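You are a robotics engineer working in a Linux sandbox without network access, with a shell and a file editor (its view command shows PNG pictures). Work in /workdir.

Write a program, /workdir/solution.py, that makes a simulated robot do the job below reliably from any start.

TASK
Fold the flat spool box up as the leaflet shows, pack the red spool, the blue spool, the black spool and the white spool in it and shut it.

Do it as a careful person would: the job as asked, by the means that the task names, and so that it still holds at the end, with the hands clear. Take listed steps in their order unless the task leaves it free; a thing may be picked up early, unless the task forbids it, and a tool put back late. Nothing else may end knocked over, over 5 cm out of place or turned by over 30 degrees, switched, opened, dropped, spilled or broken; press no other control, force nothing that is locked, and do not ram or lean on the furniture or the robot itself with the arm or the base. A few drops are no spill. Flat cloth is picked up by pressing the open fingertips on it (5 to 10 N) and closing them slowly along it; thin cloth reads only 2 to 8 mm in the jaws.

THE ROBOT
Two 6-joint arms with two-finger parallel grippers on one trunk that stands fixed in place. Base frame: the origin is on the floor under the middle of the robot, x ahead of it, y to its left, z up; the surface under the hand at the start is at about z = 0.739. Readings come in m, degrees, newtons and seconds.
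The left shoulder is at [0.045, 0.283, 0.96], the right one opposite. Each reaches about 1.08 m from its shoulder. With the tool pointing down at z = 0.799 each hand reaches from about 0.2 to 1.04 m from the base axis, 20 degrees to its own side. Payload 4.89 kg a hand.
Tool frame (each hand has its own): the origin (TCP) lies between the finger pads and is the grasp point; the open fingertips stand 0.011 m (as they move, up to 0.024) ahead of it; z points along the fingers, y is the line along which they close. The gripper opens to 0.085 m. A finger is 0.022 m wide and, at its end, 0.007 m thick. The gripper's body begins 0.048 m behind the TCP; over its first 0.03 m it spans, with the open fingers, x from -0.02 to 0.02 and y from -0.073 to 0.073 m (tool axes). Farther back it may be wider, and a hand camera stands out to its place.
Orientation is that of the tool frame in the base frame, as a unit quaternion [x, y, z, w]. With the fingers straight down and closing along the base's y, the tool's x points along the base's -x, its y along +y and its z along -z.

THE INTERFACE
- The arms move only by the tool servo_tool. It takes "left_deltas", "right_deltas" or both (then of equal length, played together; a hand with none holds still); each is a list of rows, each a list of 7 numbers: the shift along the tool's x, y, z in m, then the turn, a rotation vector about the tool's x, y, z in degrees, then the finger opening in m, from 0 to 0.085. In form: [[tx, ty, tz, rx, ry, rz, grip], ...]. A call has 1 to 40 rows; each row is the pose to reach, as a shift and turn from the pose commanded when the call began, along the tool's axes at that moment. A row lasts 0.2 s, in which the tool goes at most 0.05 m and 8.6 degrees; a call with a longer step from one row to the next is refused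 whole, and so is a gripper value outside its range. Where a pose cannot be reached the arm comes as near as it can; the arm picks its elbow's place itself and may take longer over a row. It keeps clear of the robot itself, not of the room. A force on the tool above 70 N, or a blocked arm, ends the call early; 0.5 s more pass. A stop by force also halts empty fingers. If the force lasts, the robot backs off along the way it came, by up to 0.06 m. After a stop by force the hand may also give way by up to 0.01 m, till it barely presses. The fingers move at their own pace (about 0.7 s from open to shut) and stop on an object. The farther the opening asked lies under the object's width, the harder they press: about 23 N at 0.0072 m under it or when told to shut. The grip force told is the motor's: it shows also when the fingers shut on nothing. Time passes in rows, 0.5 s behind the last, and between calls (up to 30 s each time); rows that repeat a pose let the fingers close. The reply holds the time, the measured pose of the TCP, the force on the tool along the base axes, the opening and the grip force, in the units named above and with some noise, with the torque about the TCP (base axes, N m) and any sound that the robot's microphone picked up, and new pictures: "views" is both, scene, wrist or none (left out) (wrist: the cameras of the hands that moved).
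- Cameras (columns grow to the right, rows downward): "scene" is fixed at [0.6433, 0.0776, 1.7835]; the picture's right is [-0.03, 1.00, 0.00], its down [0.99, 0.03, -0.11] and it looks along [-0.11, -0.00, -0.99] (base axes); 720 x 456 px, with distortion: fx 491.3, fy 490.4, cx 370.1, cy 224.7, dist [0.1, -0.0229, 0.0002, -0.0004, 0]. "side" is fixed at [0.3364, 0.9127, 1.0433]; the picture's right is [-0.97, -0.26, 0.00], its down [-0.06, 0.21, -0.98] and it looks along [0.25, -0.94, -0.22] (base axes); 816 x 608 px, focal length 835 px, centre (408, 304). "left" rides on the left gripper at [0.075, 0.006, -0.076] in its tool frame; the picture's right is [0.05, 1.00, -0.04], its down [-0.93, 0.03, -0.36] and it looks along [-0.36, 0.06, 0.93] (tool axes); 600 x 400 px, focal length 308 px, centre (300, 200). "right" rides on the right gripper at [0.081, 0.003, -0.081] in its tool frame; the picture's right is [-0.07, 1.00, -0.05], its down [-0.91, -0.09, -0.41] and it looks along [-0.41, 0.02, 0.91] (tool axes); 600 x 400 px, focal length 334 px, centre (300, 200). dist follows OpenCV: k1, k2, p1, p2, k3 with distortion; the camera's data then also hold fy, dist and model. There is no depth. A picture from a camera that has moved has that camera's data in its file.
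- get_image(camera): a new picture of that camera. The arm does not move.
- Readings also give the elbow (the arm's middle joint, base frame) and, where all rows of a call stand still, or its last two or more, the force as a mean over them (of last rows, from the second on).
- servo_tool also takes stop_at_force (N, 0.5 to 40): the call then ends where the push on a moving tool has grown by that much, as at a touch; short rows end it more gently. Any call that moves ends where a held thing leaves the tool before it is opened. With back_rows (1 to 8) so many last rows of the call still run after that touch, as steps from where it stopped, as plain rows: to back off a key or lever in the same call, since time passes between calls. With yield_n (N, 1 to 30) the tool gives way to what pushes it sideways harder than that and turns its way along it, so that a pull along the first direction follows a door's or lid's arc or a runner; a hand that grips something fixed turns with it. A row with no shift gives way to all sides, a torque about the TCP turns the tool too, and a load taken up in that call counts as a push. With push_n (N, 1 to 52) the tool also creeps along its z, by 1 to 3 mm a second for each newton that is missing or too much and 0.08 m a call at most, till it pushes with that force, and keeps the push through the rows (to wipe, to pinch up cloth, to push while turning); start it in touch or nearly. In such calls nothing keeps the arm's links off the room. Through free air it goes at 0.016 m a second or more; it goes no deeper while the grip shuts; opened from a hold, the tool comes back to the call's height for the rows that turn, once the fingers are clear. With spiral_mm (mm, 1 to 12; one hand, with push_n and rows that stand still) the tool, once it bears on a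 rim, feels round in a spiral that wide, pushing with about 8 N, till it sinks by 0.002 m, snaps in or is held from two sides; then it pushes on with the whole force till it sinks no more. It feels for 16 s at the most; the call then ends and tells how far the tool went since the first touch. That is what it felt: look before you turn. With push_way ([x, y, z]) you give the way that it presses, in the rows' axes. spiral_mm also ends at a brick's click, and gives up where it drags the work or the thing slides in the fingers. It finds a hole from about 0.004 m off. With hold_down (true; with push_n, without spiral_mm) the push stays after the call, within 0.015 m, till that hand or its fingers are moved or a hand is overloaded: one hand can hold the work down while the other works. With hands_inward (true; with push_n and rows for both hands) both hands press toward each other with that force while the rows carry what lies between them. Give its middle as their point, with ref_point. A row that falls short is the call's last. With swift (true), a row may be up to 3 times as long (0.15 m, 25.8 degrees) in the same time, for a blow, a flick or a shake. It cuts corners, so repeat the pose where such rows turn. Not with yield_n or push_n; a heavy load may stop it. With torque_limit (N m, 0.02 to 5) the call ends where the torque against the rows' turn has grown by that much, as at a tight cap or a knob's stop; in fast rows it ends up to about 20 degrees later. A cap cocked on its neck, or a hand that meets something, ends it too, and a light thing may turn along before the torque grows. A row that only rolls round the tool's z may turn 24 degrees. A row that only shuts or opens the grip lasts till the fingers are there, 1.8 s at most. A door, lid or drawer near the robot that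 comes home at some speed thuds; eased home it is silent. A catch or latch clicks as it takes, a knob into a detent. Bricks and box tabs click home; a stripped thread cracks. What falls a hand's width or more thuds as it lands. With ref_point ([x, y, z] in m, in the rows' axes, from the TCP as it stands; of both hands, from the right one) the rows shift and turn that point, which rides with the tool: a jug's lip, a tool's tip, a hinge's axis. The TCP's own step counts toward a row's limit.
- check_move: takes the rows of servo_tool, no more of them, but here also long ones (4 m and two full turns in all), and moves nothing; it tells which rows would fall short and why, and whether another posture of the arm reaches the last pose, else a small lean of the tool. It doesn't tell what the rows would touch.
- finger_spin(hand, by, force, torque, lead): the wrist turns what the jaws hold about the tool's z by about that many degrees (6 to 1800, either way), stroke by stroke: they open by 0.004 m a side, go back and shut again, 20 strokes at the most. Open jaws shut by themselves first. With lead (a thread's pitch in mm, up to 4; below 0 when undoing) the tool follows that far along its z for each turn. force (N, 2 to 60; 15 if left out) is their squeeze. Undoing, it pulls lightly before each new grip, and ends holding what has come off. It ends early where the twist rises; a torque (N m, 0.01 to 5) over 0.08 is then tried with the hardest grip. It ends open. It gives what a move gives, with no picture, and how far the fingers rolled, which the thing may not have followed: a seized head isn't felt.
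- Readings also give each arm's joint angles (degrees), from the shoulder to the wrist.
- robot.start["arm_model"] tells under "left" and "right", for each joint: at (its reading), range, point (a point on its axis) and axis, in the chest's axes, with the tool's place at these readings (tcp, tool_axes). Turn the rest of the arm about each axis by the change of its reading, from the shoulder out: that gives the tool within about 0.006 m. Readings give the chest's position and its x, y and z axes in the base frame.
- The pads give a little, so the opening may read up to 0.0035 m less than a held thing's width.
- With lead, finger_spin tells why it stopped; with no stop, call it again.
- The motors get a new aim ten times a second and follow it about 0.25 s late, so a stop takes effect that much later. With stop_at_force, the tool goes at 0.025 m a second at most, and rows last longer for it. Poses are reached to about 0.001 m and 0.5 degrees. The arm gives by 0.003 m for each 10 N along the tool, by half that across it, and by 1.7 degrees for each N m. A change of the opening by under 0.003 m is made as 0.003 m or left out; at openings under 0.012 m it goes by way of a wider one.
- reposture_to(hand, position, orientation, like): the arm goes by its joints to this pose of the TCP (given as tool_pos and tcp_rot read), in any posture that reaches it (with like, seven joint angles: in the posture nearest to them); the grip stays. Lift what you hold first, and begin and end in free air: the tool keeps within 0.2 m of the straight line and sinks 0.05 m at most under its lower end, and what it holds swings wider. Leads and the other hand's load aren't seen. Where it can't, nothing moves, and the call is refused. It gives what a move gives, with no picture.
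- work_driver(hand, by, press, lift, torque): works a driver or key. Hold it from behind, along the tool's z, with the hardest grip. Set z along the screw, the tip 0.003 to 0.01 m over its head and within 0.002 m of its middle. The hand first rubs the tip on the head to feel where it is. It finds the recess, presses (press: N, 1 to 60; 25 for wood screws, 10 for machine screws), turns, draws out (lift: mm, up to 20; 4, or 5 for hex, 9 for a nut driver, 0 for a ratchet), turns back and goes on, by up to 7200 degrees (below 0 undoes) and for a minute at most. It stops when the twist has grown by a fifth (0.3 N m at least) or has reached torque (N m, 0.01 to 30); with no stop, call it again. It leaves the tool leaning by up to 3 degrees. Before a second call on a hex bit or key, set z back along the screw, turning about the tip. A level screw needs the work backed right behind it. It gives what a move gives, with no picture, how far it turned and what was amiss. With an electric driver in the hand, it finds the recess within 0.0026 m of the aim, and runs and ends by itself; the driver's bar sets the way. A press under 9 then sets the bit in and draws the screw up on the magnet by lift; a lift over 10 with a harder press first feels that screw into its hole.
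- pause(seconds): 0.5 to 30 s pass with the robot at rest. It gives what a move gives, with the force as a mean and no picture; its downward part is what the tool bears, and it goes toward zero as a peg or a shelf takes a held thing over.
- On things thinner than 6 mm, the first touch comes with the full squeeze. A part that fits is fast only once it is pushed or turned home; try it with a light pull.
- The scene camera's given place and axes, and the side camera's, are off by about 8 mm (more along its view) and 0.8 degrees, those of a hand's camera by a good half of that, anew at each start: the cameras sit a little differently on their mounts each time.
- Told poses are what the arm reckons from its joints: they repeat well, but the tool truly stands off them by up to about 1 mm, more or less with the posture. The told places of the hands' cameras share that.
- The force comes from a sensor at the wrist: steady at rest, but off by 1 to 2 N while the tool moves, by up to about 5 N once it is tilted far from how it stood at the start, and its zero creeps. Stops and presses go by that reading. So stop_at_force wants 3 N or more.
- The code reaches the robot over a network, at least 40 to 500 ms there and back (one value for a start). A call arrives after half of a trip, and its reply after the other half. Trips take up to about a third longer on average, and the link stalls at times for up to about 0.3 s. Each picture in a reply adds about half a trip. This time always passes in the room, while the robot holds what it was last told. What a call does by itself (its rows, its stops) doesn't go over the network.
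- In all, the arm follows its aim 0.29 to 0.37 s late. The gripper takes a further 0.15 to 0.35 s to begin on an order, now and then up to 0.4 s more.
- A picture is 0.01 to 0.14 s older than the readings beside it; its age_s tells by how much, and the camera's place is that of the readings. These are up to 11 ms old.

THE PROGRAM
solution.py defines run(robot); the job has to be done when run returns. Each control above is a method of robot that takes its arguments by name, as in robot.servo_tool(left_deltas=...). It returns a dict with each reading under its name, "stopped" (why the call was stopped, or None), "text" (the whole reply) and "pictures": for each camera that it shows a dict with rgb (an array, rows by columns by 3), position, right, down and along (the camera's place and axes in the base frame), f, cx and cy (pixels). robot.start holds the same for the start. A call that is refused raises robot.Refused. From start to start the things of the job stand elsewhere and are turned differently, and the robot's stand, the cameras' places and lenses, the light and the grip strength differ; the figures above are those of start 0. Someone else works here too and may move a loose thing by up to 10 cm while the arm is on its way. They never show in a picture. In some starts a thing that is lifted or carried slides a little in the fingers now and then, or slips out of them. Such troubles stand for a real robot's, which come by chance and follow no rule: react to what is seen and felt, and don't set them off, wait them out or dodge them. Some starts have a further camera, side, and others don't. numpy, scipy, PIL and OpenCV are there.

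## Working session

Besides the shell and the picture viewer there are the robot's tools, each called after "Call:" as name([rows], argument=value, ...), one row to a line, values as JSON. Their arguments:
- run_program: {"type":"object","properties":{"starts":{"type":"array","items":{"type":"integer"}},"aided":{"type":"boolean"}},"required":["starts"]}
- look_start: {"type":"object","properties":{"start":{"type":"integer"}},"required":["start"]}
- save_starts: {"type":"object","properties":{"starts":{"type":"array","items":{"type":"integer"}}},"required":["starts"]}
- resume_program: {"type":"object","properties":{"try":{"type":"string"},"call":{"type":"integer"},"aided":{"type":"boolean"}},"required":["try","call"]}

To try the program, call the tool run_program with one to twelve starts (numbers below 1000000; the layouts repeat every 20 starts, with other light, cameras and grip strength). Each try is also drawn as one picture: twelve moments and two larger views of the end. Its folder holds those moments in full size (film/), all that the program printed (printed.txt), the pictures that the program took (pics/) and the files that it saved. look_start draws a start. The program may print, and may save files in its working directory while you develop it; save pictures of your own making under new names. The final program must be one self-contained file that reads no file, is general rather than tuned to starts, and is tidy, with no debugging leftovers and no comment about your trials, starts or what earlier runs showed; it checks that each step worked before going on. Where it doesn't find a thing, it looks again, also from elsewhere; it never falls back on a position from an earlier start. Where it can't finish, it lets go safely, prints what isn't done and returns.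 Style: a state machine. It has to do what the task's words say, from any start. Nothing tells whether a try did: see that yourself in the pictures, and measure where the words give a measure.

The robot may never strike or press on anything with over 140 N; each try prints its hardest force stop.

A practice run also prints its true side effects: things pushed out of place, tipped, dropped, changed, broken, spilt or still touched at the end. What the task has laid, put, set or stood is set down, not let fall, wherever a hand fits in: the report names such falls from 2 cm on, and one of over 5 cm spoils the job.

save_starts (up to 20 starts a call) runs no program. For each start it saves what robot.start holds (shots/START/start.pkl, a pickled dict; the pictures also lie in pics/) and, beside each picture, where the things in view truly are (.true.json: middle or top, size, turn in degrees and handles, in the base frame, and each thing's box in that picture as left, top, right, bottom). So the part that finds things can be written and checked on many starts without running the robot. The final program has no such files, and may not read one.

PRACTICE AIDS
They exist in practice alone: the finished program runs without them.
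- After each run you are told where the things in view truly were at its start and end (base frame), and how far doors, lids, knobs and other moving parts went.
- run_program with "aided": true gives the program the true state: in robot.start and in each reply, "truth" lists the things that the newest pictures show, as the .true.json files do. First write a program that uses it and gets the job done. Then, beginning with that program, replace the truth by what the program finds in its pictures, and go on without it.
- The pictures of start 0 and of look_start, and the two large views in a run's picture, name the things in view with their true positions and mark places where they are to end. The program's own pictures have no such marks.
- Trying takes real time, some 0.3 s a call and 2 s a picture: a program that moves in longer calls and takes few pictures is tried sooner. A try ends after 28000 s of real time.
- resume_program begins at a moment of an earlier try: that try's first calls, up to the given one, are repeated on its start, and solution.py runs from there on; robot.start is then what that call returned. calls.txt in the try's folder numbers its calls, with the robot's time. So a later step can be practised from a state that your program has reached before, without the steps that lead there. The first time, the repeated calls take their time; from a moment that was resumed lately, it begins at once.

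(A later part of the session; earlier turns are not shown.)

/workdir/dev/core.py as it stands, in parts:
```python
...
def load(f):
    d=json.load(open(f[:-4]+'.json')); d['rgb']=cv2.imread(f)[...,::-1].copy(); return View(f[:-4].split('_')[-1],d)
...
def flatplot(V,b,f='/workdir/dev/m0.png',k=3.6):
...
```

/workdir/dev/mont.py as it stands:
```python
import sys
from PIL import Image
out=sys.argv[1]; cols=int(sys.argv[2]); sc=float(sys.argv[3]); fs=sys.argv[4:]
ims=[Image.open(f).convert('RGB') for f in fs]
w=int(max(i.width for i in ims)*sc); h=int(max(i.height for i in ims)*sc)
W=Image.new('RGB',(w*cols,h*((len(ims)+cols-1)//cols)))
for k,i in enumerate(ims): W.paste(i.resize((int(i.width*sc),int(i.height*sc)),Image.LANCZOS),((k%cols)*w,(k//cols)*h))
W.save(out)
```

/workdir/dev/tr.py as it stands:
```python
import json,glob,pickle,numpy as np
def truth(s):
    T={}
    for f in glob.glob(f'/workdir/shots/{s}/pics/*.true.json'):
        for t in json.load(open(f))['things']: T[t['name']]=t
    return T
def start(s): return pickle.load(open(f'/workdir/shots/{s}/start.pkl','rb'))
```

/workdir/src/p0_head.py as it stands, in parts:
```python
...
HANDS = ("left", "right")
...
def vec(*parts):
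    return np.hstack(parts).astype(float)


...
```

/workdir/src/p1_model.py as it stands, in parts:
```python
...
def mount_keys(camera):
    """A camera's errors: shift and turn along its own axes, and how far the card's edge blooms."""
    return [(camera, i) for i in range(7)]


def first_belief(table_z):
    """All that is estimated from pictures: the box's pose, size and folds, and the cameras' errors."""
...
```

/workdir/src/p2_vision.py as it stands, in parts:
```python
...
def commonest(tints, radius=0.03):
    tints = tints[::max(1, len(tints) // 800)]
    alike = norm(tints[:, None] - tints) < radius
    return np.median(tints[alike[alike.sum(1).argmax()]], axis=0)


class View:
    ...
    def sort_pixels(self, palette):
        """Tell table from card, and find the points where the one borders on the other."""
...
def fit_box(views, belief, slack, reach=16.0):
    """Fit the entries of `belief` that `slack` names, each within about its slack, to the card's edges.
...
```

Call:
run_program(starts=[3,7,16,19], aided=true)

```text
start 3: the program ran to its end; ended at 69 s after 34 calls; force stops 0; side effects: none; picture: runs/029_start3/film.png
truly, at the start (base frame, m): flat spool box middle [0.53, 0.004, 0.737], turned 15.0 degrees; red spool middle [0.594, 0.386, 0.748], turned 104.0 degrees; flat spool box inside top [0.529, 0.006, 0.738], turned 15.0 degrees; blue spool middle [0.809, -0.15, 0.748], turned 151.0 degrees; black spool middle [0.681, -0.221, 0.748], turned 6.0 degrees; white spool middle [0.702, 0.457, 0.748], turned 113.0 degrees; leaflet middle [0.897, 0.17, 0.868], turned -77.0 degrees; flat spool box inner wall middle [0.568, -0.143, 0.737], turned to 0.0 degrees (shut 90.0, open 0.0); flat spool box wall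 top middle [0.563, -0.121, 0.737], turned to 0.0 degrees (shut 90.0, open 0.0); flat spool box right lid wing middle [0.565, 0.23, 0.737], turned to 0.0 degrees (shut 90.0, open 0.0); flat spool box right front ear middle [0.655, -0.074, 0.737], turned to 0.0 degrees (shut 90.0, open 0.0); flat spool box front wall middle [0.557, -0.099, 0.737], turned to -0.0 degrees (shut 90.0, open 0.0); flat spool box right back ear middle [0.6, 0.132, 0.737], turned to 0.0 degrees (shut 90.0, open 0.0); flat spool box left front ear middle [0.46, -0.126, 0.737], turned to 0.0 degrees (shut 90.0, open 0.0); flat spool box right side middle [0.628, 0.03, 0.737], turned to 0.0 degrees (shut 90.0, open 0.0); flat spool box lid middle [0.477, 0.204, 0.737], turned to 0.0 degrees (shut 90.0, open 0.0)
truly, at the end (base frame, m): flat spool box middle [0.53, 0.004, 0.737], turned 15.0 degrees; red spool middle [0.594, 0.386, 0.748], turned 104.0 degrees; flat spool box inside top [0.529, 0.006, 0.738], turned 15.0 degrees; blue spool middle [0.809, -0.15, 0.748], turned 151.0 degrees; black spool middle [0.681, -0.221, 0.748], turned 6.0 degrees; white spool middle [0.702, 0.457, 0.748], turned 113.0 degrees; flat spool box lid flap middle [0.452, 0.298, 0.737], turned to 0.0 degrees (shut 90.0, open 0.0); flat spool box right lid wing middle [0.565, 0.23, 0.737], turned to -0.0 degrees (shut 90.0, open 0.0); flat spool box lid middle [0.477, 0.204, 0.737], turned to -0.0 degrees (shut 90.0, open 0.0)
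truly, parts that move: flat spool box inner wall turns from 90 (shut) to 0 (open) degrees: 0 at the start, 0 to 0 on the way, 0 at the end; flat spool box wall top turns from 90 (shut) to 0 (open) degrees: 0 at the start, 0 to 0 on the way, 0 at the end; flat spool box right lid wing turns from 90 (shut) to 0 (open) degrees: 0 at the start, 0 to 0 on the way, -0 at the end; flat spool box right front ear turns from 90 (shut) to 0 (open) degrees: 0 at the start, 0 to 0 on the way, 0 at the end; flat spool box front wall turns from 90 (shut) to 0 (open) degrees: -0 at the start, -0 to -0 on the way, -0 at the end; flat spool box right back ear turns from 90 (shut) to 0 (open) degrees: 0 at the start, 0 to 0 on the way, 0 at the end; flat spool box left front ear turns from 90 (shut) to 0 (open) degrees: 0 at the start, 0 to 0 on the way, 0 at the end; flat spool box right side turns from 90 (shut) to 0 (open) degrees: 0 at the start, 0 to 0 on the way, 0 at the end
.............................................................................................................................................................................................................................................................................................................................................................................................................................................................................................................................................................................................................................................................................................................................................................................................................................................................................................................................................................................................................................................................................................................................................................................................................................................................................................................................................................................................................................................................................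......................................................................................................................................................................................................................................................................................................................................................................................................................................................................................................................................................................................................................................................................................................................................................................................................................................................................................................................................................................................................................................................................................................................

start 7: the program ran to its end; ended at 68 s after 34 calls; force stops 0; side effects: none; picture: runs/029_start7/film.png
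truly, at the start (base frame, m): flat spool box middle [0.677, -0.178, 0.733], turned 112.0 degrees; red spool middle [0.758, -0.369, 0.744], turned -72.0 degrees; flat spool box inside top [0.675, -0.179, 0.735], turned 112.0 degrees; blue spool middle [0.685, 0.172, 0.744], turned 78.0 degrees; black spool middle [0.638, -0.553, 0.744], turned 132.0 degrees; white spool middle [0.566, 0.15, 0.744], turned -107.0 degrees; flat spool box left back ear middle [0.616, -0.311, 0.733], turned to 0.0 degrees (shut 90.0, open 0.0); flat spool box left side middle [0.714, -0.272, 0.733], turned to -0.0 degrees (shut 90.0, open 0.0); flat spool box left lid wing middle [0.516, -0.342, 0.733], turned to 0.0 degrees (shut 90.0, open 0.0); flat spool box right side middle [0.639, -0.084, 0.733], turned to 0.0 degrees (shut 90.0, open 0.0); flat spool box back wall middle [0.578, -0.218, 0.733], turned to -0.0 degrees (shut 90.0, open 0.0); flat spool box left front ear middle [0.814, -0.232, 0.733], turned to -0.0 degrees (shut 90.0, open 0.0); flat spool box right back ear middle [0.541, -0.124, 0.733], turned to 0.0 degrees (shut 90.0, open 0.0); flat spool box right front ear middle [0.739, -0.044, 0.733], turned to 0.0 degrees (shut 90.0, open 0.0); flat spool box lid middle [0.484, -0.255, 0.733], turned to -0.0 degrees (shut 90.0, open 0.0); leaflet middle [0.984, -0.21, 0.865], turned -103.0 degrees
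truly, at the end (base frame, m): flat spool box middle [0.677, -0.178, 0.734], turned 112.0 degrees; red spool middle [0.758, -0.369, 0.744], turned -72.0 degrees; flat spool box inside top [0.675, -0.179, 0.735], turned 112.0 degrees; blue spool middle [0.685, 0.172, 0.744], turned 78.0 degrees; black spool middle [0.638, -0.553, 0.744], turned 132.0 degrees; white spool middle [0.566, 0.15, 0.744], turned -107.0 degrees; flat spool box left lid wing middle [0.516, -0.342, 0.734], turned to 0.0 degrees (shut 90.0, open 0.0); flat spool box lid flap middle [0.395, -0.291, 0.733], turned to -0.0 degrees (shut 90.0, open 0.0); flat spool box lid middle [0.484, -0.255, 0.734], turned to -0.0 degrees (shut 90.0, open 0.0); flat spool box left back ear middle [0.616, -0.311, 0.734], turned to 0.0 degrees (shut 90.0, open 0.0)
truly, parts that move: flat spool box left back ear turns from 90 (shut) to 0 (open) degrees: 0 at the start, 0 to 0 on the way, 0 at the end; flat spool box left side turns from 90 (shut) to 0 (open) degrees: -0 at the start, -0 to -0 on the way, 0 at the end; flat spool box left lid wing turns from 90 (shut) to 0 (open) degrees: 0 at the start, 0 to 0 on the way, 0 at the end; flat spool box right side turns from 90 (shut) to 0 (open) degrees: 0 at the start, 0 to 0 on the way, 0 at the end; flat spool box back wall turns from 90 (shut) to 0 (open) degrees: -0 at the start, -0 to -0 on the way, 0 at the end; flat spool box left front ear turns from 90 (shut) to 0 (open) degrees: -0 at the start, -0 to -0 on the way, -0 at the end; flat spool box right back ear turns from 90 (shut) to 0 (open) degrees: 0 at the start, 0 to 0 on the way, 0 at the end; flat spool box right front ear turns from 90 (shut) to 0 (open) degrees: 0 at the start, 0 to 0 on the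 way, 0 at the end
.............................................................................................................................................................................................................................................................................................................................................................................................................................................................................................................................................................................................................................................................................................................................................................................................................................................................................................................................................................................................................................................................................................................................................................................................................................................................................................................................................................................................................................................................................................................................................................................................................................................................................................................................................................................................................................................................................................................................................................................................................................................................................................................................................................................................................................................................................................................................................................................................................................................................................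......................................................................................................................

start 16: the program ran to its end; ended at 72 s after 34 calls; force stops 0; side effects: none; picture: runs/029_start16/film.png
truly, at the start (base frame, m): flat spool box middle [0.649, -0.092, 0.738], turned 32.0 degrees; red spool middle [0.552, -0.421, 0.748], turned 157.0 degrees; flat spool box inside top [0.648, -0.09, 0.739], turned 32.0 degrees; blue spool middle [0.504, 0.242, 0.748], turned 157.0 degrees; black spool middle [0.702, 0.29, 0.748], turned -68.0 degrees; white spool middle [0.714, -0.344, 0.748], turned 74.0 degrees; flat spool box left front ear middle [0.62, -0.236, 0.738], turned to 0.0 degrees (shut 90.0, open 0.0); flat spool box left side middle [0.563, -0.145, 0.738], turned to 0.0 degrees (shut 90.0, open 0.0); flat spool box lid flap middle [0.488, 0.166, 0.738], turned to 0.0 degrees (shut 90.0, open 0.0); flat spool box lid middle [0.539, 0.084, 0.738], turned to 0.0 degrees (shut 90.0, open 0.0); flat spool box right lid wing middle [0.616, 0.135, 0.738], turned to 0.0 degrees (shut 90.0, open 0.0); flat spool box inner wall middle [0.729, -0.221, 0.738], turned to 0.0 degrees (shut 90.0, open 0.0); flat spool box wall top middle [0.717, -0.201, 0.738], turned to 0.0 degrees (shut 90.0, open 0.0); flat spool box front wall middle [0.705, -0.182, 0.738], turned to -0.0 degrees (shut 90.0, open 0.0); flat spool box left lid wing middle [0.46, 0.038, 0.738], turned to 0.0 degrees (shut 90.0, open 0.0); flat spool box back wall middle [0.593, -0.002, 0.738], turned to -0.0 degrees (shut 90.0, open 0.0)
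truly, at the end (base frame, m): flat spool box middle [0.649, -0.092, 0.738], turned 32.0 degrees; red spool middle [0.552, -0.421, 0.748], turned 157.0 degrees; flat spool box inside top [0.648, -0.09, 0.739], turned 32.0 degrees; blue spool middle [0.504, 0.242, 0.748], turned 157.0 degrees; black spool middle [0.702, 0.29, 0.748], turned -68.0 degrees; white spool middle [0.714, -0.344, 0.748], turned 74.0 degrees
truly, parts that move: flat spool box left front ear turns from 90 (shut) to 0 (open) degrees: 0 at the start, 0 to 0 on the way, -0 at the end; flat spool box left side turns from 90 (shut) to 0 (open) degrees: 0 at the start, 0 to 0 on the way, 0 at the end; flat spool box lid flap turns from 90 (shut) to 0 (open) degrees: 0 at the start, 0 to 0 on the way, 0 at the end; flat spool box lid turns from 90 (shut) to 0 (open) degrees: 0 at the start, 0 to 0 on the way, -0 at the end; flat spool box right lid wing turns from 90 (shut) to 0 (open) degrees: 0 at the start, 0 to 0 on the way, -0 at the end; flat spool box inner wall turns from 90 (shut) to 0 (open) degrees: 0 at the start, 0 to 0 on the way, 0 at the end; flat spool box wall top turns from 90 (shut) to 0 (open) degrees: 0 at the start, 0 to 0 on the way, 0 at the end; flat spool box front wall turns from 90 (shut) to 0 (open) degrees: -0 at the start, -0 to -0 on the way, -0 at the end
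................................................................................................................................................................................................................................................................................................................................................................................................................................................................................................................................................................................................................................................................................................................................................................................................................................................................................................................................................................................................................................................................................................................................................................................................................................................................................................................................................................................................................................................................................................................................................................................................................................................................................................................................................................................................................................................................................................................................................................................................................................................................................................................................................................................................................................................................................................................................................................................................................................................................................................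...................................................................................................

start 19: the program ran to its end; ended at 68 s after 34 calls; force stops 0; side effects: none; picture: runs/029_start19/film.png
truly, at the start (base frame, m): flat spool box middle [0.522, -0.145, 0.75], turned 5.0 degrees; red spool middle [0.576, 0.366, 0.761], turned -63.0 degrees; flat spool box inside top [0.522, -0.143, 0.752], turned 5.0 degrees; blue spool middle [0.514, -0.421, 0.761], turned 179.0 degrees; black spool middle [0.69, 0.256, 0.761], turned -26.0 degrees; white spool middle [0.65, -0.348, 0.761], turned -135.0 degrees; flat spool box inner wall middle [0.534, -0.296, 0.75], turned to 0.0 degrees (shut 90.0, open 0.0); flat spool box wall top middle [0.532, -0.273, 0.75], turned to 0.0 degrees (shut 90.0, open 0.0); flat spool box front wall middle [0.53, -0.251, 0.75], turned to -0.0 degrees (shut 90.0, open 0.0); flat spool box lid flap middle [0.498, 0.158, 0.75], turned to 0.0 degrees (shut 90.0, open 0.0); flat spool box right front ear middle [0.631, -0.244, 0.75], turned to 0.0 degrees (shut 90.0, open 0.0); flat spool box left front ear middle [0.43, -0.26, 0.75], turned to 0.0 degrees (shut 90.0, open 0.0); flat spool box lid middle [0.505, 0.062, 0.75], turned to 0.0 degrees (shut 90.0, open 0.0); flat spool box right lid wing middle [0.597, 0.072, 0.75], turned to 0.0 degrees (shut 90.0, open 0.0); flat spool box left lid wing middle [0.414, 0.057, 0.75], turned to 0.0 degrees (shut 90.0, open 0.0); flat spool box right side middle [0.623, -0.137, 0.75], turned to 0.0 degrees (shut 90.0, open 0.0)
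truly, at the end (base frame, m): flat spool box middle [0.522, -0.145, 0.75], turned 5.0 degrees; red spool middle [0.576, 0.366, 0.761], turned -63.0 degrees; flat spool box inside top [0.522, -0.143, 0.752], turned 5.0 degrees; blue spool middle [0.514, -0.421, 0.761], turned 179.0 degrees; black spool middle [0.69, 0.256, 0.761], turned -26.0 degrees; white spool middle [0.65, -0.348, 0.761], turned -135.0 degrees; flat spool box inner wall middle [0.534, -0.296, 0.75], turned to 0.0 degrees (shut 90.0, open 0.0); flat spool box wall top middle [0.532, -0.273, 0.75], turned to 0.0 degrees (shut 90.0, open 0.0); flat spool box left front ear middle [0.43, -0.26, 0.75], turned to -0.0 degrees (shut 90.0, open 0.0); flat spool box front wall middle [0.53, -0.251, 0.75], turned to -0.0 degrees (shut 90.0, open 0.0); flat spool box right front ear middle [0.631, -0.244, 0.75], turned to -0.0 degrees (shut 90.0, open 0.0)
truly, parts that move: flat spool box inner wall turns from 90 (shut) to 0 (open) degrees: 0 at the start, 0 to 0 on the way, 0 at the end; flat spool box wall top turns from 90 (shut) to 0 (open) degrees: 0 at the start, 0 to 0 on the way, 0 at the end; flat spool box front wall turns from 90 (shut) to 0 (open) degrees: -0 at the start, -0 to -0 on the way, -0 at the end; flat spool box lid flap turns from 90 (shut) to 0 (open) degrees: 0 at the start, 0 to 0 on the way, 0 at the end; flat spool box right front ear turns from 90 (shut) to 0 (open) degrees: 0 at the start, 0 to 0 on the way, -0 at the end; flat spool box left front ear turns from 90 (shut) to 0 (open) degrees: 0 at the start, 0 to 0 on the way, -0 at the end; flat spool box lid turns from 90 (shut) to 0 (open) degrees: 0 at the start, 0 to 0 on the way, -0 at the end; flat spool box right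 lid wing turns from 90 (shut) to 0 (open) degrees: 0 at the start, 0 to 0 on the way, -0 at the end
...........................................................................................................................................................................................................................................................................................................................................................................................................................................................................................................................................................................................................................................................................................................................................................................................................................................................................................................................................................................................................................................................................................................................................................................................................................................................................................................................................................................................................................................................................................................................................................................................................................................................................................................................................................................................................................................................................................................................................................................................................................................................................................................................................................................................................................................................................................................................................................................................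........................................................................................................................................................................................................
```

```bash
cd /workdir; for d in runs/029*; do grep -v '^\.\.\.' $d/printed.txt | cut -c1-200; done; python3 dev/mont.py dev/m1.png 4 0.75 $(ls runs/029_start3/pics/*.png | grep -v 000_ | head -8) $(ls runs/029_start16/pics/*.png | grep -v 000_ | head -4) $(ls runs/029_start19/pics/*.png | grep -v 000_ | head -4) $(ls runs/029*/pics/*scene.png | grep -v 000_)
```

```text
left [615.0529182  -41.8051259    0.81690595] [ 6.15037620e+02 -4.18645259e+01  5.17119482e-01] [0.1 0.4 1. ]
[615.0529182  -41.8051259    0.91690595] [0.  0.  0.5]
right [616.39990527 -41.80526715   1.11685858] [ 6.16444904e+02 -4.18041872e+01  5.76863083e-01] [-0.3  0.   1.8]
[616.39990527 -41.90526715   1.21685858] [0.4 0.1 1. ]
{'name': 'flat spool box', 'centre': [0.649, -0.092, 0.738], 'size': [0.163, 0.173, 0.003], 'yaw': 32.0, 'tilt': 0, 'foot_top_z': [0.736, 0.739]} 72.4
left [514.55263358 -86.29990527  12.91671648] [514.5072434  -86.31490449  12.52662732] [0.3 0.1 1.3]
[514.45263358 -86.19990527  12.91671648] [0.3 0.1 1. ]
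right [516.44736657 -84.69995263  13.01671648] [516.42010509 -84.68253847  12.59705685] [0.5 0.2 1.4]
[516.49468539 -84.65253889  13.01690595] [0.7 0.5 1. ]
{'name': 'flat spool box', 'centre': [0.522, -0.145, 0.75], 'size': [0.163, 0.173, 0.003], 'yaw': 5.0, 'tilt': 0, 'foot_top_z': [0.749, 0.752]} 67.9
left [514.1         61.4         -0.58333088] [513.95        61.475       -0.88333088] [ 1.  -0.5  1. ]
[514.1         61.4         -0.58333088] [ 0.7 -0.4  0.6]
right [515.19473257  62.80018947  -0.58314142] [515.10563111  62.84519126  -1.03277818] [ 0.6 -0.3  1.5]
[ 5.15194733e+02  6.28000947e+01 -4.83141417e-01] [ 0.3 -0.3  1.4]
{'name': 'flat spool box', 'centre': [0.53, 0.004, 0.737], 'size': [0.163, 0.173, 0.003], 'yaw': 15.0, 'tilt': 0, 'foot_top_z': [0.735, 0.738]} 68.9
the left hand fell short of its aim 300 [0, 0, -1] -85 
right_grip_force: 0.1
right_joint angles: [-31.2, -15.0, 0.0, 116.6, 101.4, 90.2, -31.0]
right_elbow: [-0.0311, -0.357, 1.3701]
left joints allow a turn about the tool's z of: [150.0, -190.0]
chest position: [-0.0002, 0.0, 0.96]
chest axes: [[1.0, -0.0001, 0.0], [0.0001, 1.0, 0.0], [0.0, 0.0, 1.0]]
left [ 623.19990527 -200.10526715   -4.28314142] [ 623.15490389 -200.07388669   -4.97325608] [ 0.3 -0.2  2.3]
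[ 623.14727164 -200.10521988   -4.18309405] [0.6 0.1 1.3]
right [ 621.1        -200.4          -4.48333088] [ 621.26736657 -200.49004737   -4.90328352] [-0.8  0.6  1.4]
[ 621.14736657 -200.50004737   -4.38328352] [-0.8  0.2  0.8]
{'name': 'flat spool box', 'centre': [0.677, -0.178, 0.733], 'size': [0.163, 0.173, 0.003], 'yaw': 112.0, 'tilt': 0, 'foot_top_z': [0.732, 0.735]} 68.4
```

View /workdir/dev/m1.png

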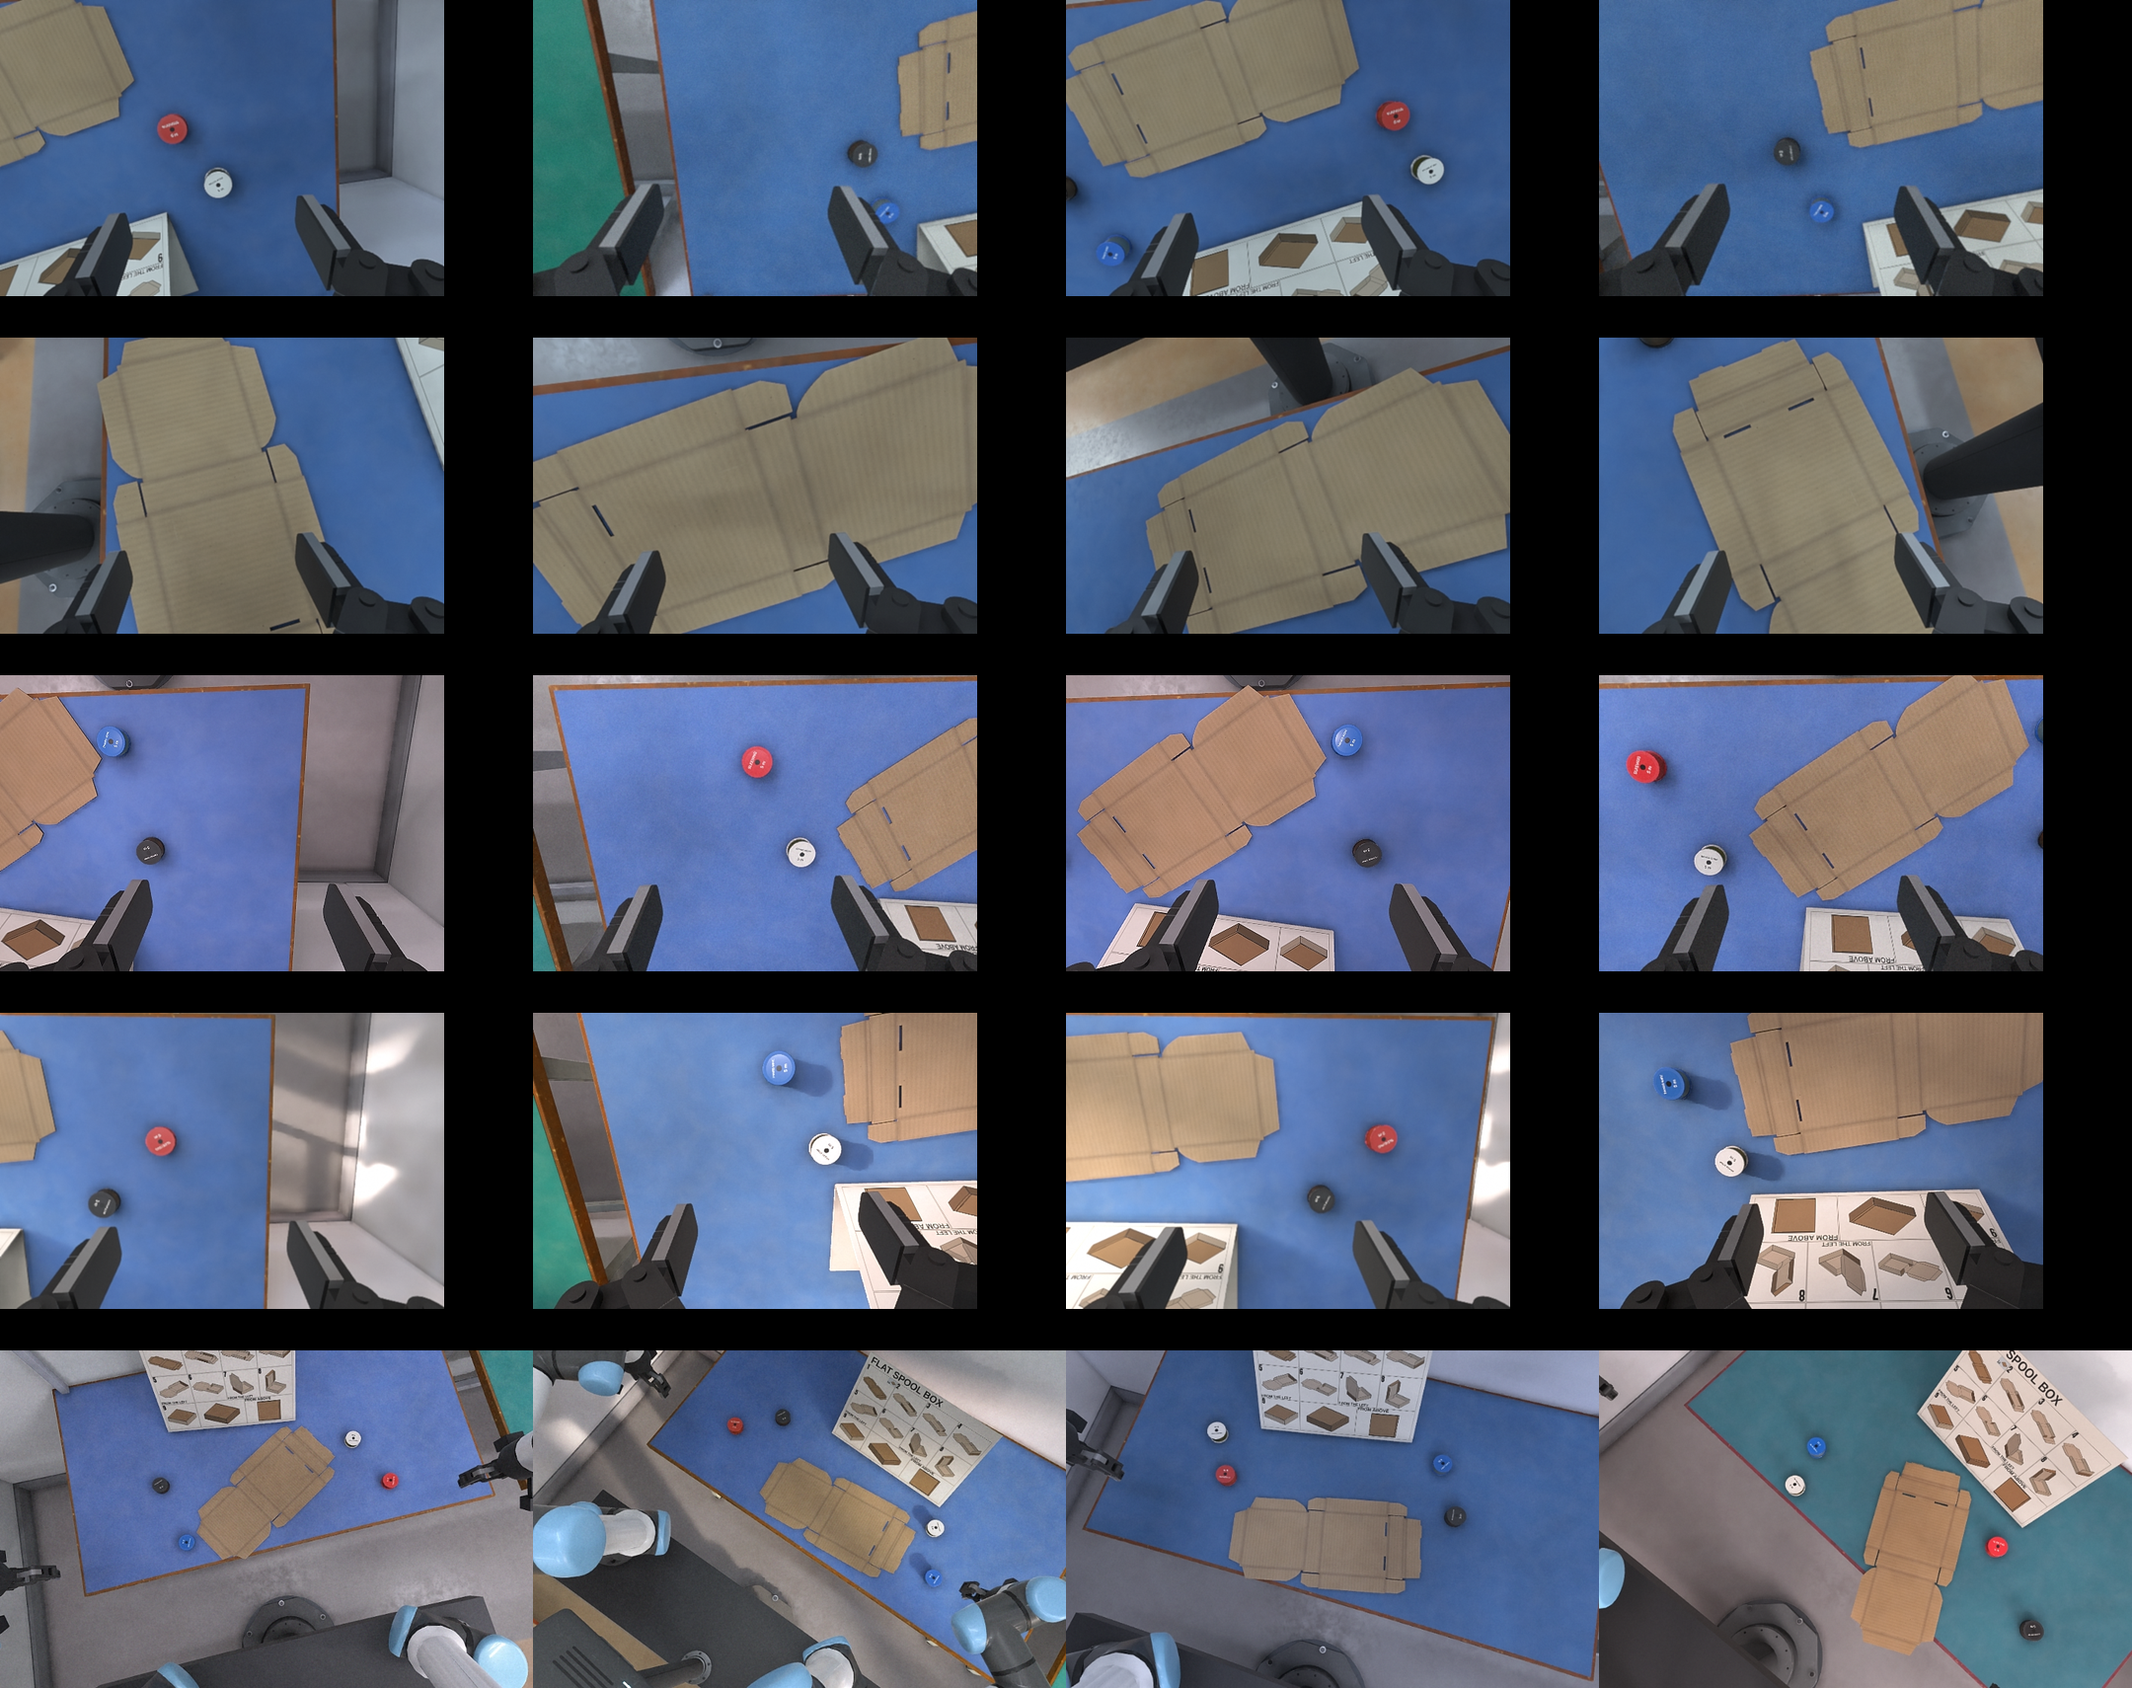

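```bash
cd /workdir && cat >> dev/core.py <<'E'
def true_pose(T):
    T={n.replace('flat spool box ',''):t for n,t in T.items()}
    M={('flat spool box','centre'):0,('left side','pivot'):-81.5,('right side','pivot'):81.5,('front wall','pivot'):-86.6j,('back wall','pivot'):86.6j}
    flat=lambda n:abs(T.get(n,{'now':9})['now'])<2
    if flat('back wall'): M.update({('lid','pivot'):125.7j,('lid','centre'):207.2j,('lid flap','pivot'):288.6j,('left lid wing','pivot'):-77.1+207.2j,('right lid wing','pivot'):77.1+207.2j})
    if flat('front wall'): M.update({('wall top','pivot'):-125.6j,('inner wall','pivot'):-132.1j})
    K=[k for k in M if k[0] in T]
    A=np.array([M[k] for k in K]); B=np.array([T[k[0]][k[1]][:2] for k in K])@[1000,1000j]
    y=np.radians(T['flat spool box']['yaw'])
    a=np.angle(np.sum((B-B.mean())*np.conj(A-A.mean()))+57**2*np.exp(1j*y)); c=B.mean()-A.mean()*np.exp(1j*a)
    return np.array([c.real,c.imag,np.degrees(a)])
def pics(d): return [f for f in sorted(glob.glob(d+'/pics/*.png')) if '/000_' not in f]
E
cat > dev/t1.py <<'E'
from core import *
for d in sorted(glob.glob('/workdir/runs/029*')):
    T=pickle.load(open(d+'/T.pkl','rb')); tp=true_pose(T)
    V=[load(f) for f in pics(d)]
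    for c in HANDS+('scene',):
        t=np.vstack([v.tint[50:250,150:450].reshape(-1,3) if c!='scene' else v.tint[220:280,330:390].reshape(-1,3) for v in V if v.camera==c]); q=t[:,0]-t[:,2]
        t2=np.vstack([v.tint.reshape(-1,3) for v in V if v.camera==c]); q2=t2[:,0]-t2[:,2]
        pal=commonest(t2[q2<-.1]),commonest(t[q>.05])
        for v in V:
            if v.camera==c: v.sort_pixels(pal)
    for zs in (.3,10):
        b=first_belief((T['touchleft']+T['touchright'])/2); b.update(x=tp[0]+8,y=tp[1]-8,yaw=tp[2]+2); z0=b['z']
        t0=time.time()
        sl={'x':10,'y':10,'yaw':3,'z':zs,'scale':.01}
        for h in HANDS: sl.update(zip(mount_keys(h),[4,4,6,.5,.5,.5,.5]))
        sl.update(zip(mount_keys('scene'),[8,8,12,.8,.8,.8,.5]))
        b,n=fit_box(V,b,sl); print(d[-7:],'%.1f s %.2f'%(time.time()-t0,n/sum(len(v.edge) for v in V)),vec(b['x'],b['y'],b['yaw'])-tp,'z%.1f s%.4f'%(b['z']-z0,b['scale']),*[vec([b[k] for k in mount_keys(h)]) for h in HANDS+('scene',)])
    if d.endswith('16'): flatplot([v for v in V if v.camera!='scene' and v.place[2]<1100],b)
E
python3 dev/t1.py
```

```text
start16 0.4 s 0.42 [0.06 0.93 0.16] z0.1 s0.9989 [-2.99  0.56  2.4  -0.03 -0.01 -0.4  -0.27] [ 2.13 -2.37 -6.59  0.29 -0.28 -0.28 -0.02] [-2.31  2.77 -0.73 -0.44 -0.91 -1.19 -0.11]
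start16 0.4 s 0.42 [0.06 0.93 0.15] z0.2 s0.9989 [-2.98  0.57  2.37 -0.03 -0.01 -0.4  -0.27] [ 2.14 -2.35 -6.62  0.29 -0.28 -0.28 -0.02] [-2.31  2.77 -0.76 -0.44 -0.91 -1.19 -0.11]
start19 0.4 s 0.47 [ 0.94  0.41 -0.03] z-0.0 s1.0030 [ 2.67  0.18 -0.48 -0.05  0.51  0.16 -0.29] [ -0.4    1.88 -10.83  -0.03   0.41   0.16  -0.54] [-1.7  -2.18 -4.06  0.82 -0.58  0.03 -0.19]
start19 0.4 s 0.47 [ 0.94  0.43 -0.03] z-0.1 s1.0030 [ 2.66  0.17 -0.44 -0.06  0.51  0.16 -0.27] [ -0.43   1.85 -10.79  -0.03   0.42   0.16  -0.53] [-1.71 -2.17 -3.94  0.82 -0.58  0.03 -0.19]
_start3 0.4 s 0.60 [-0.31  0.48  0.  ] z-0.2 s1.0007 [-2.89  3.91 -5.85  0.22 -0.01  0.21  0.12] [-2.16  1.33  4.49  0.13 -0.31 -0.28  0.  ] [ 1.73  0.59 -0.24  0.31 -0.08  0.67 -0.07]
_start3 0.4 s 0.60 [-0.31  0.5   0.  ] z-0.2 s1.0006 [-2.9   3.89 -5.82  0.21 -0.01  0.21  0.14] [-2.18  1.3   4.54  0.12 -0.31 -0.28  0.01] [ 1.72  0.6  -0.11  0.31 -0.08  0.67 -0.07]
_start7 0.4 s 0.67 [ 0.3   0.13 -0.33] z0.2 s1.0003 [ 0.79  1.91  4.37 -0.01  0.05  0.17  0.41] [ 3.64  1.56  0.1  -0.12  0.2   0.06  0.5 ] [-0.6   0.27  5.45  0.17 -0.16  0.19  0.23]
_start7 0.4 s 0.67 [ 0.29  0.13 -0.33] z0.3 s1.0004 [ 0.77  1.91  4.3  -0.01  0.05  0.17  0.4 ] [ 3.63  1.55  0.05 -0.12  0.2   0.06  0.48] [-0.61  0.27  5.31  0.17 -0.16  0.19  0.23]
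```

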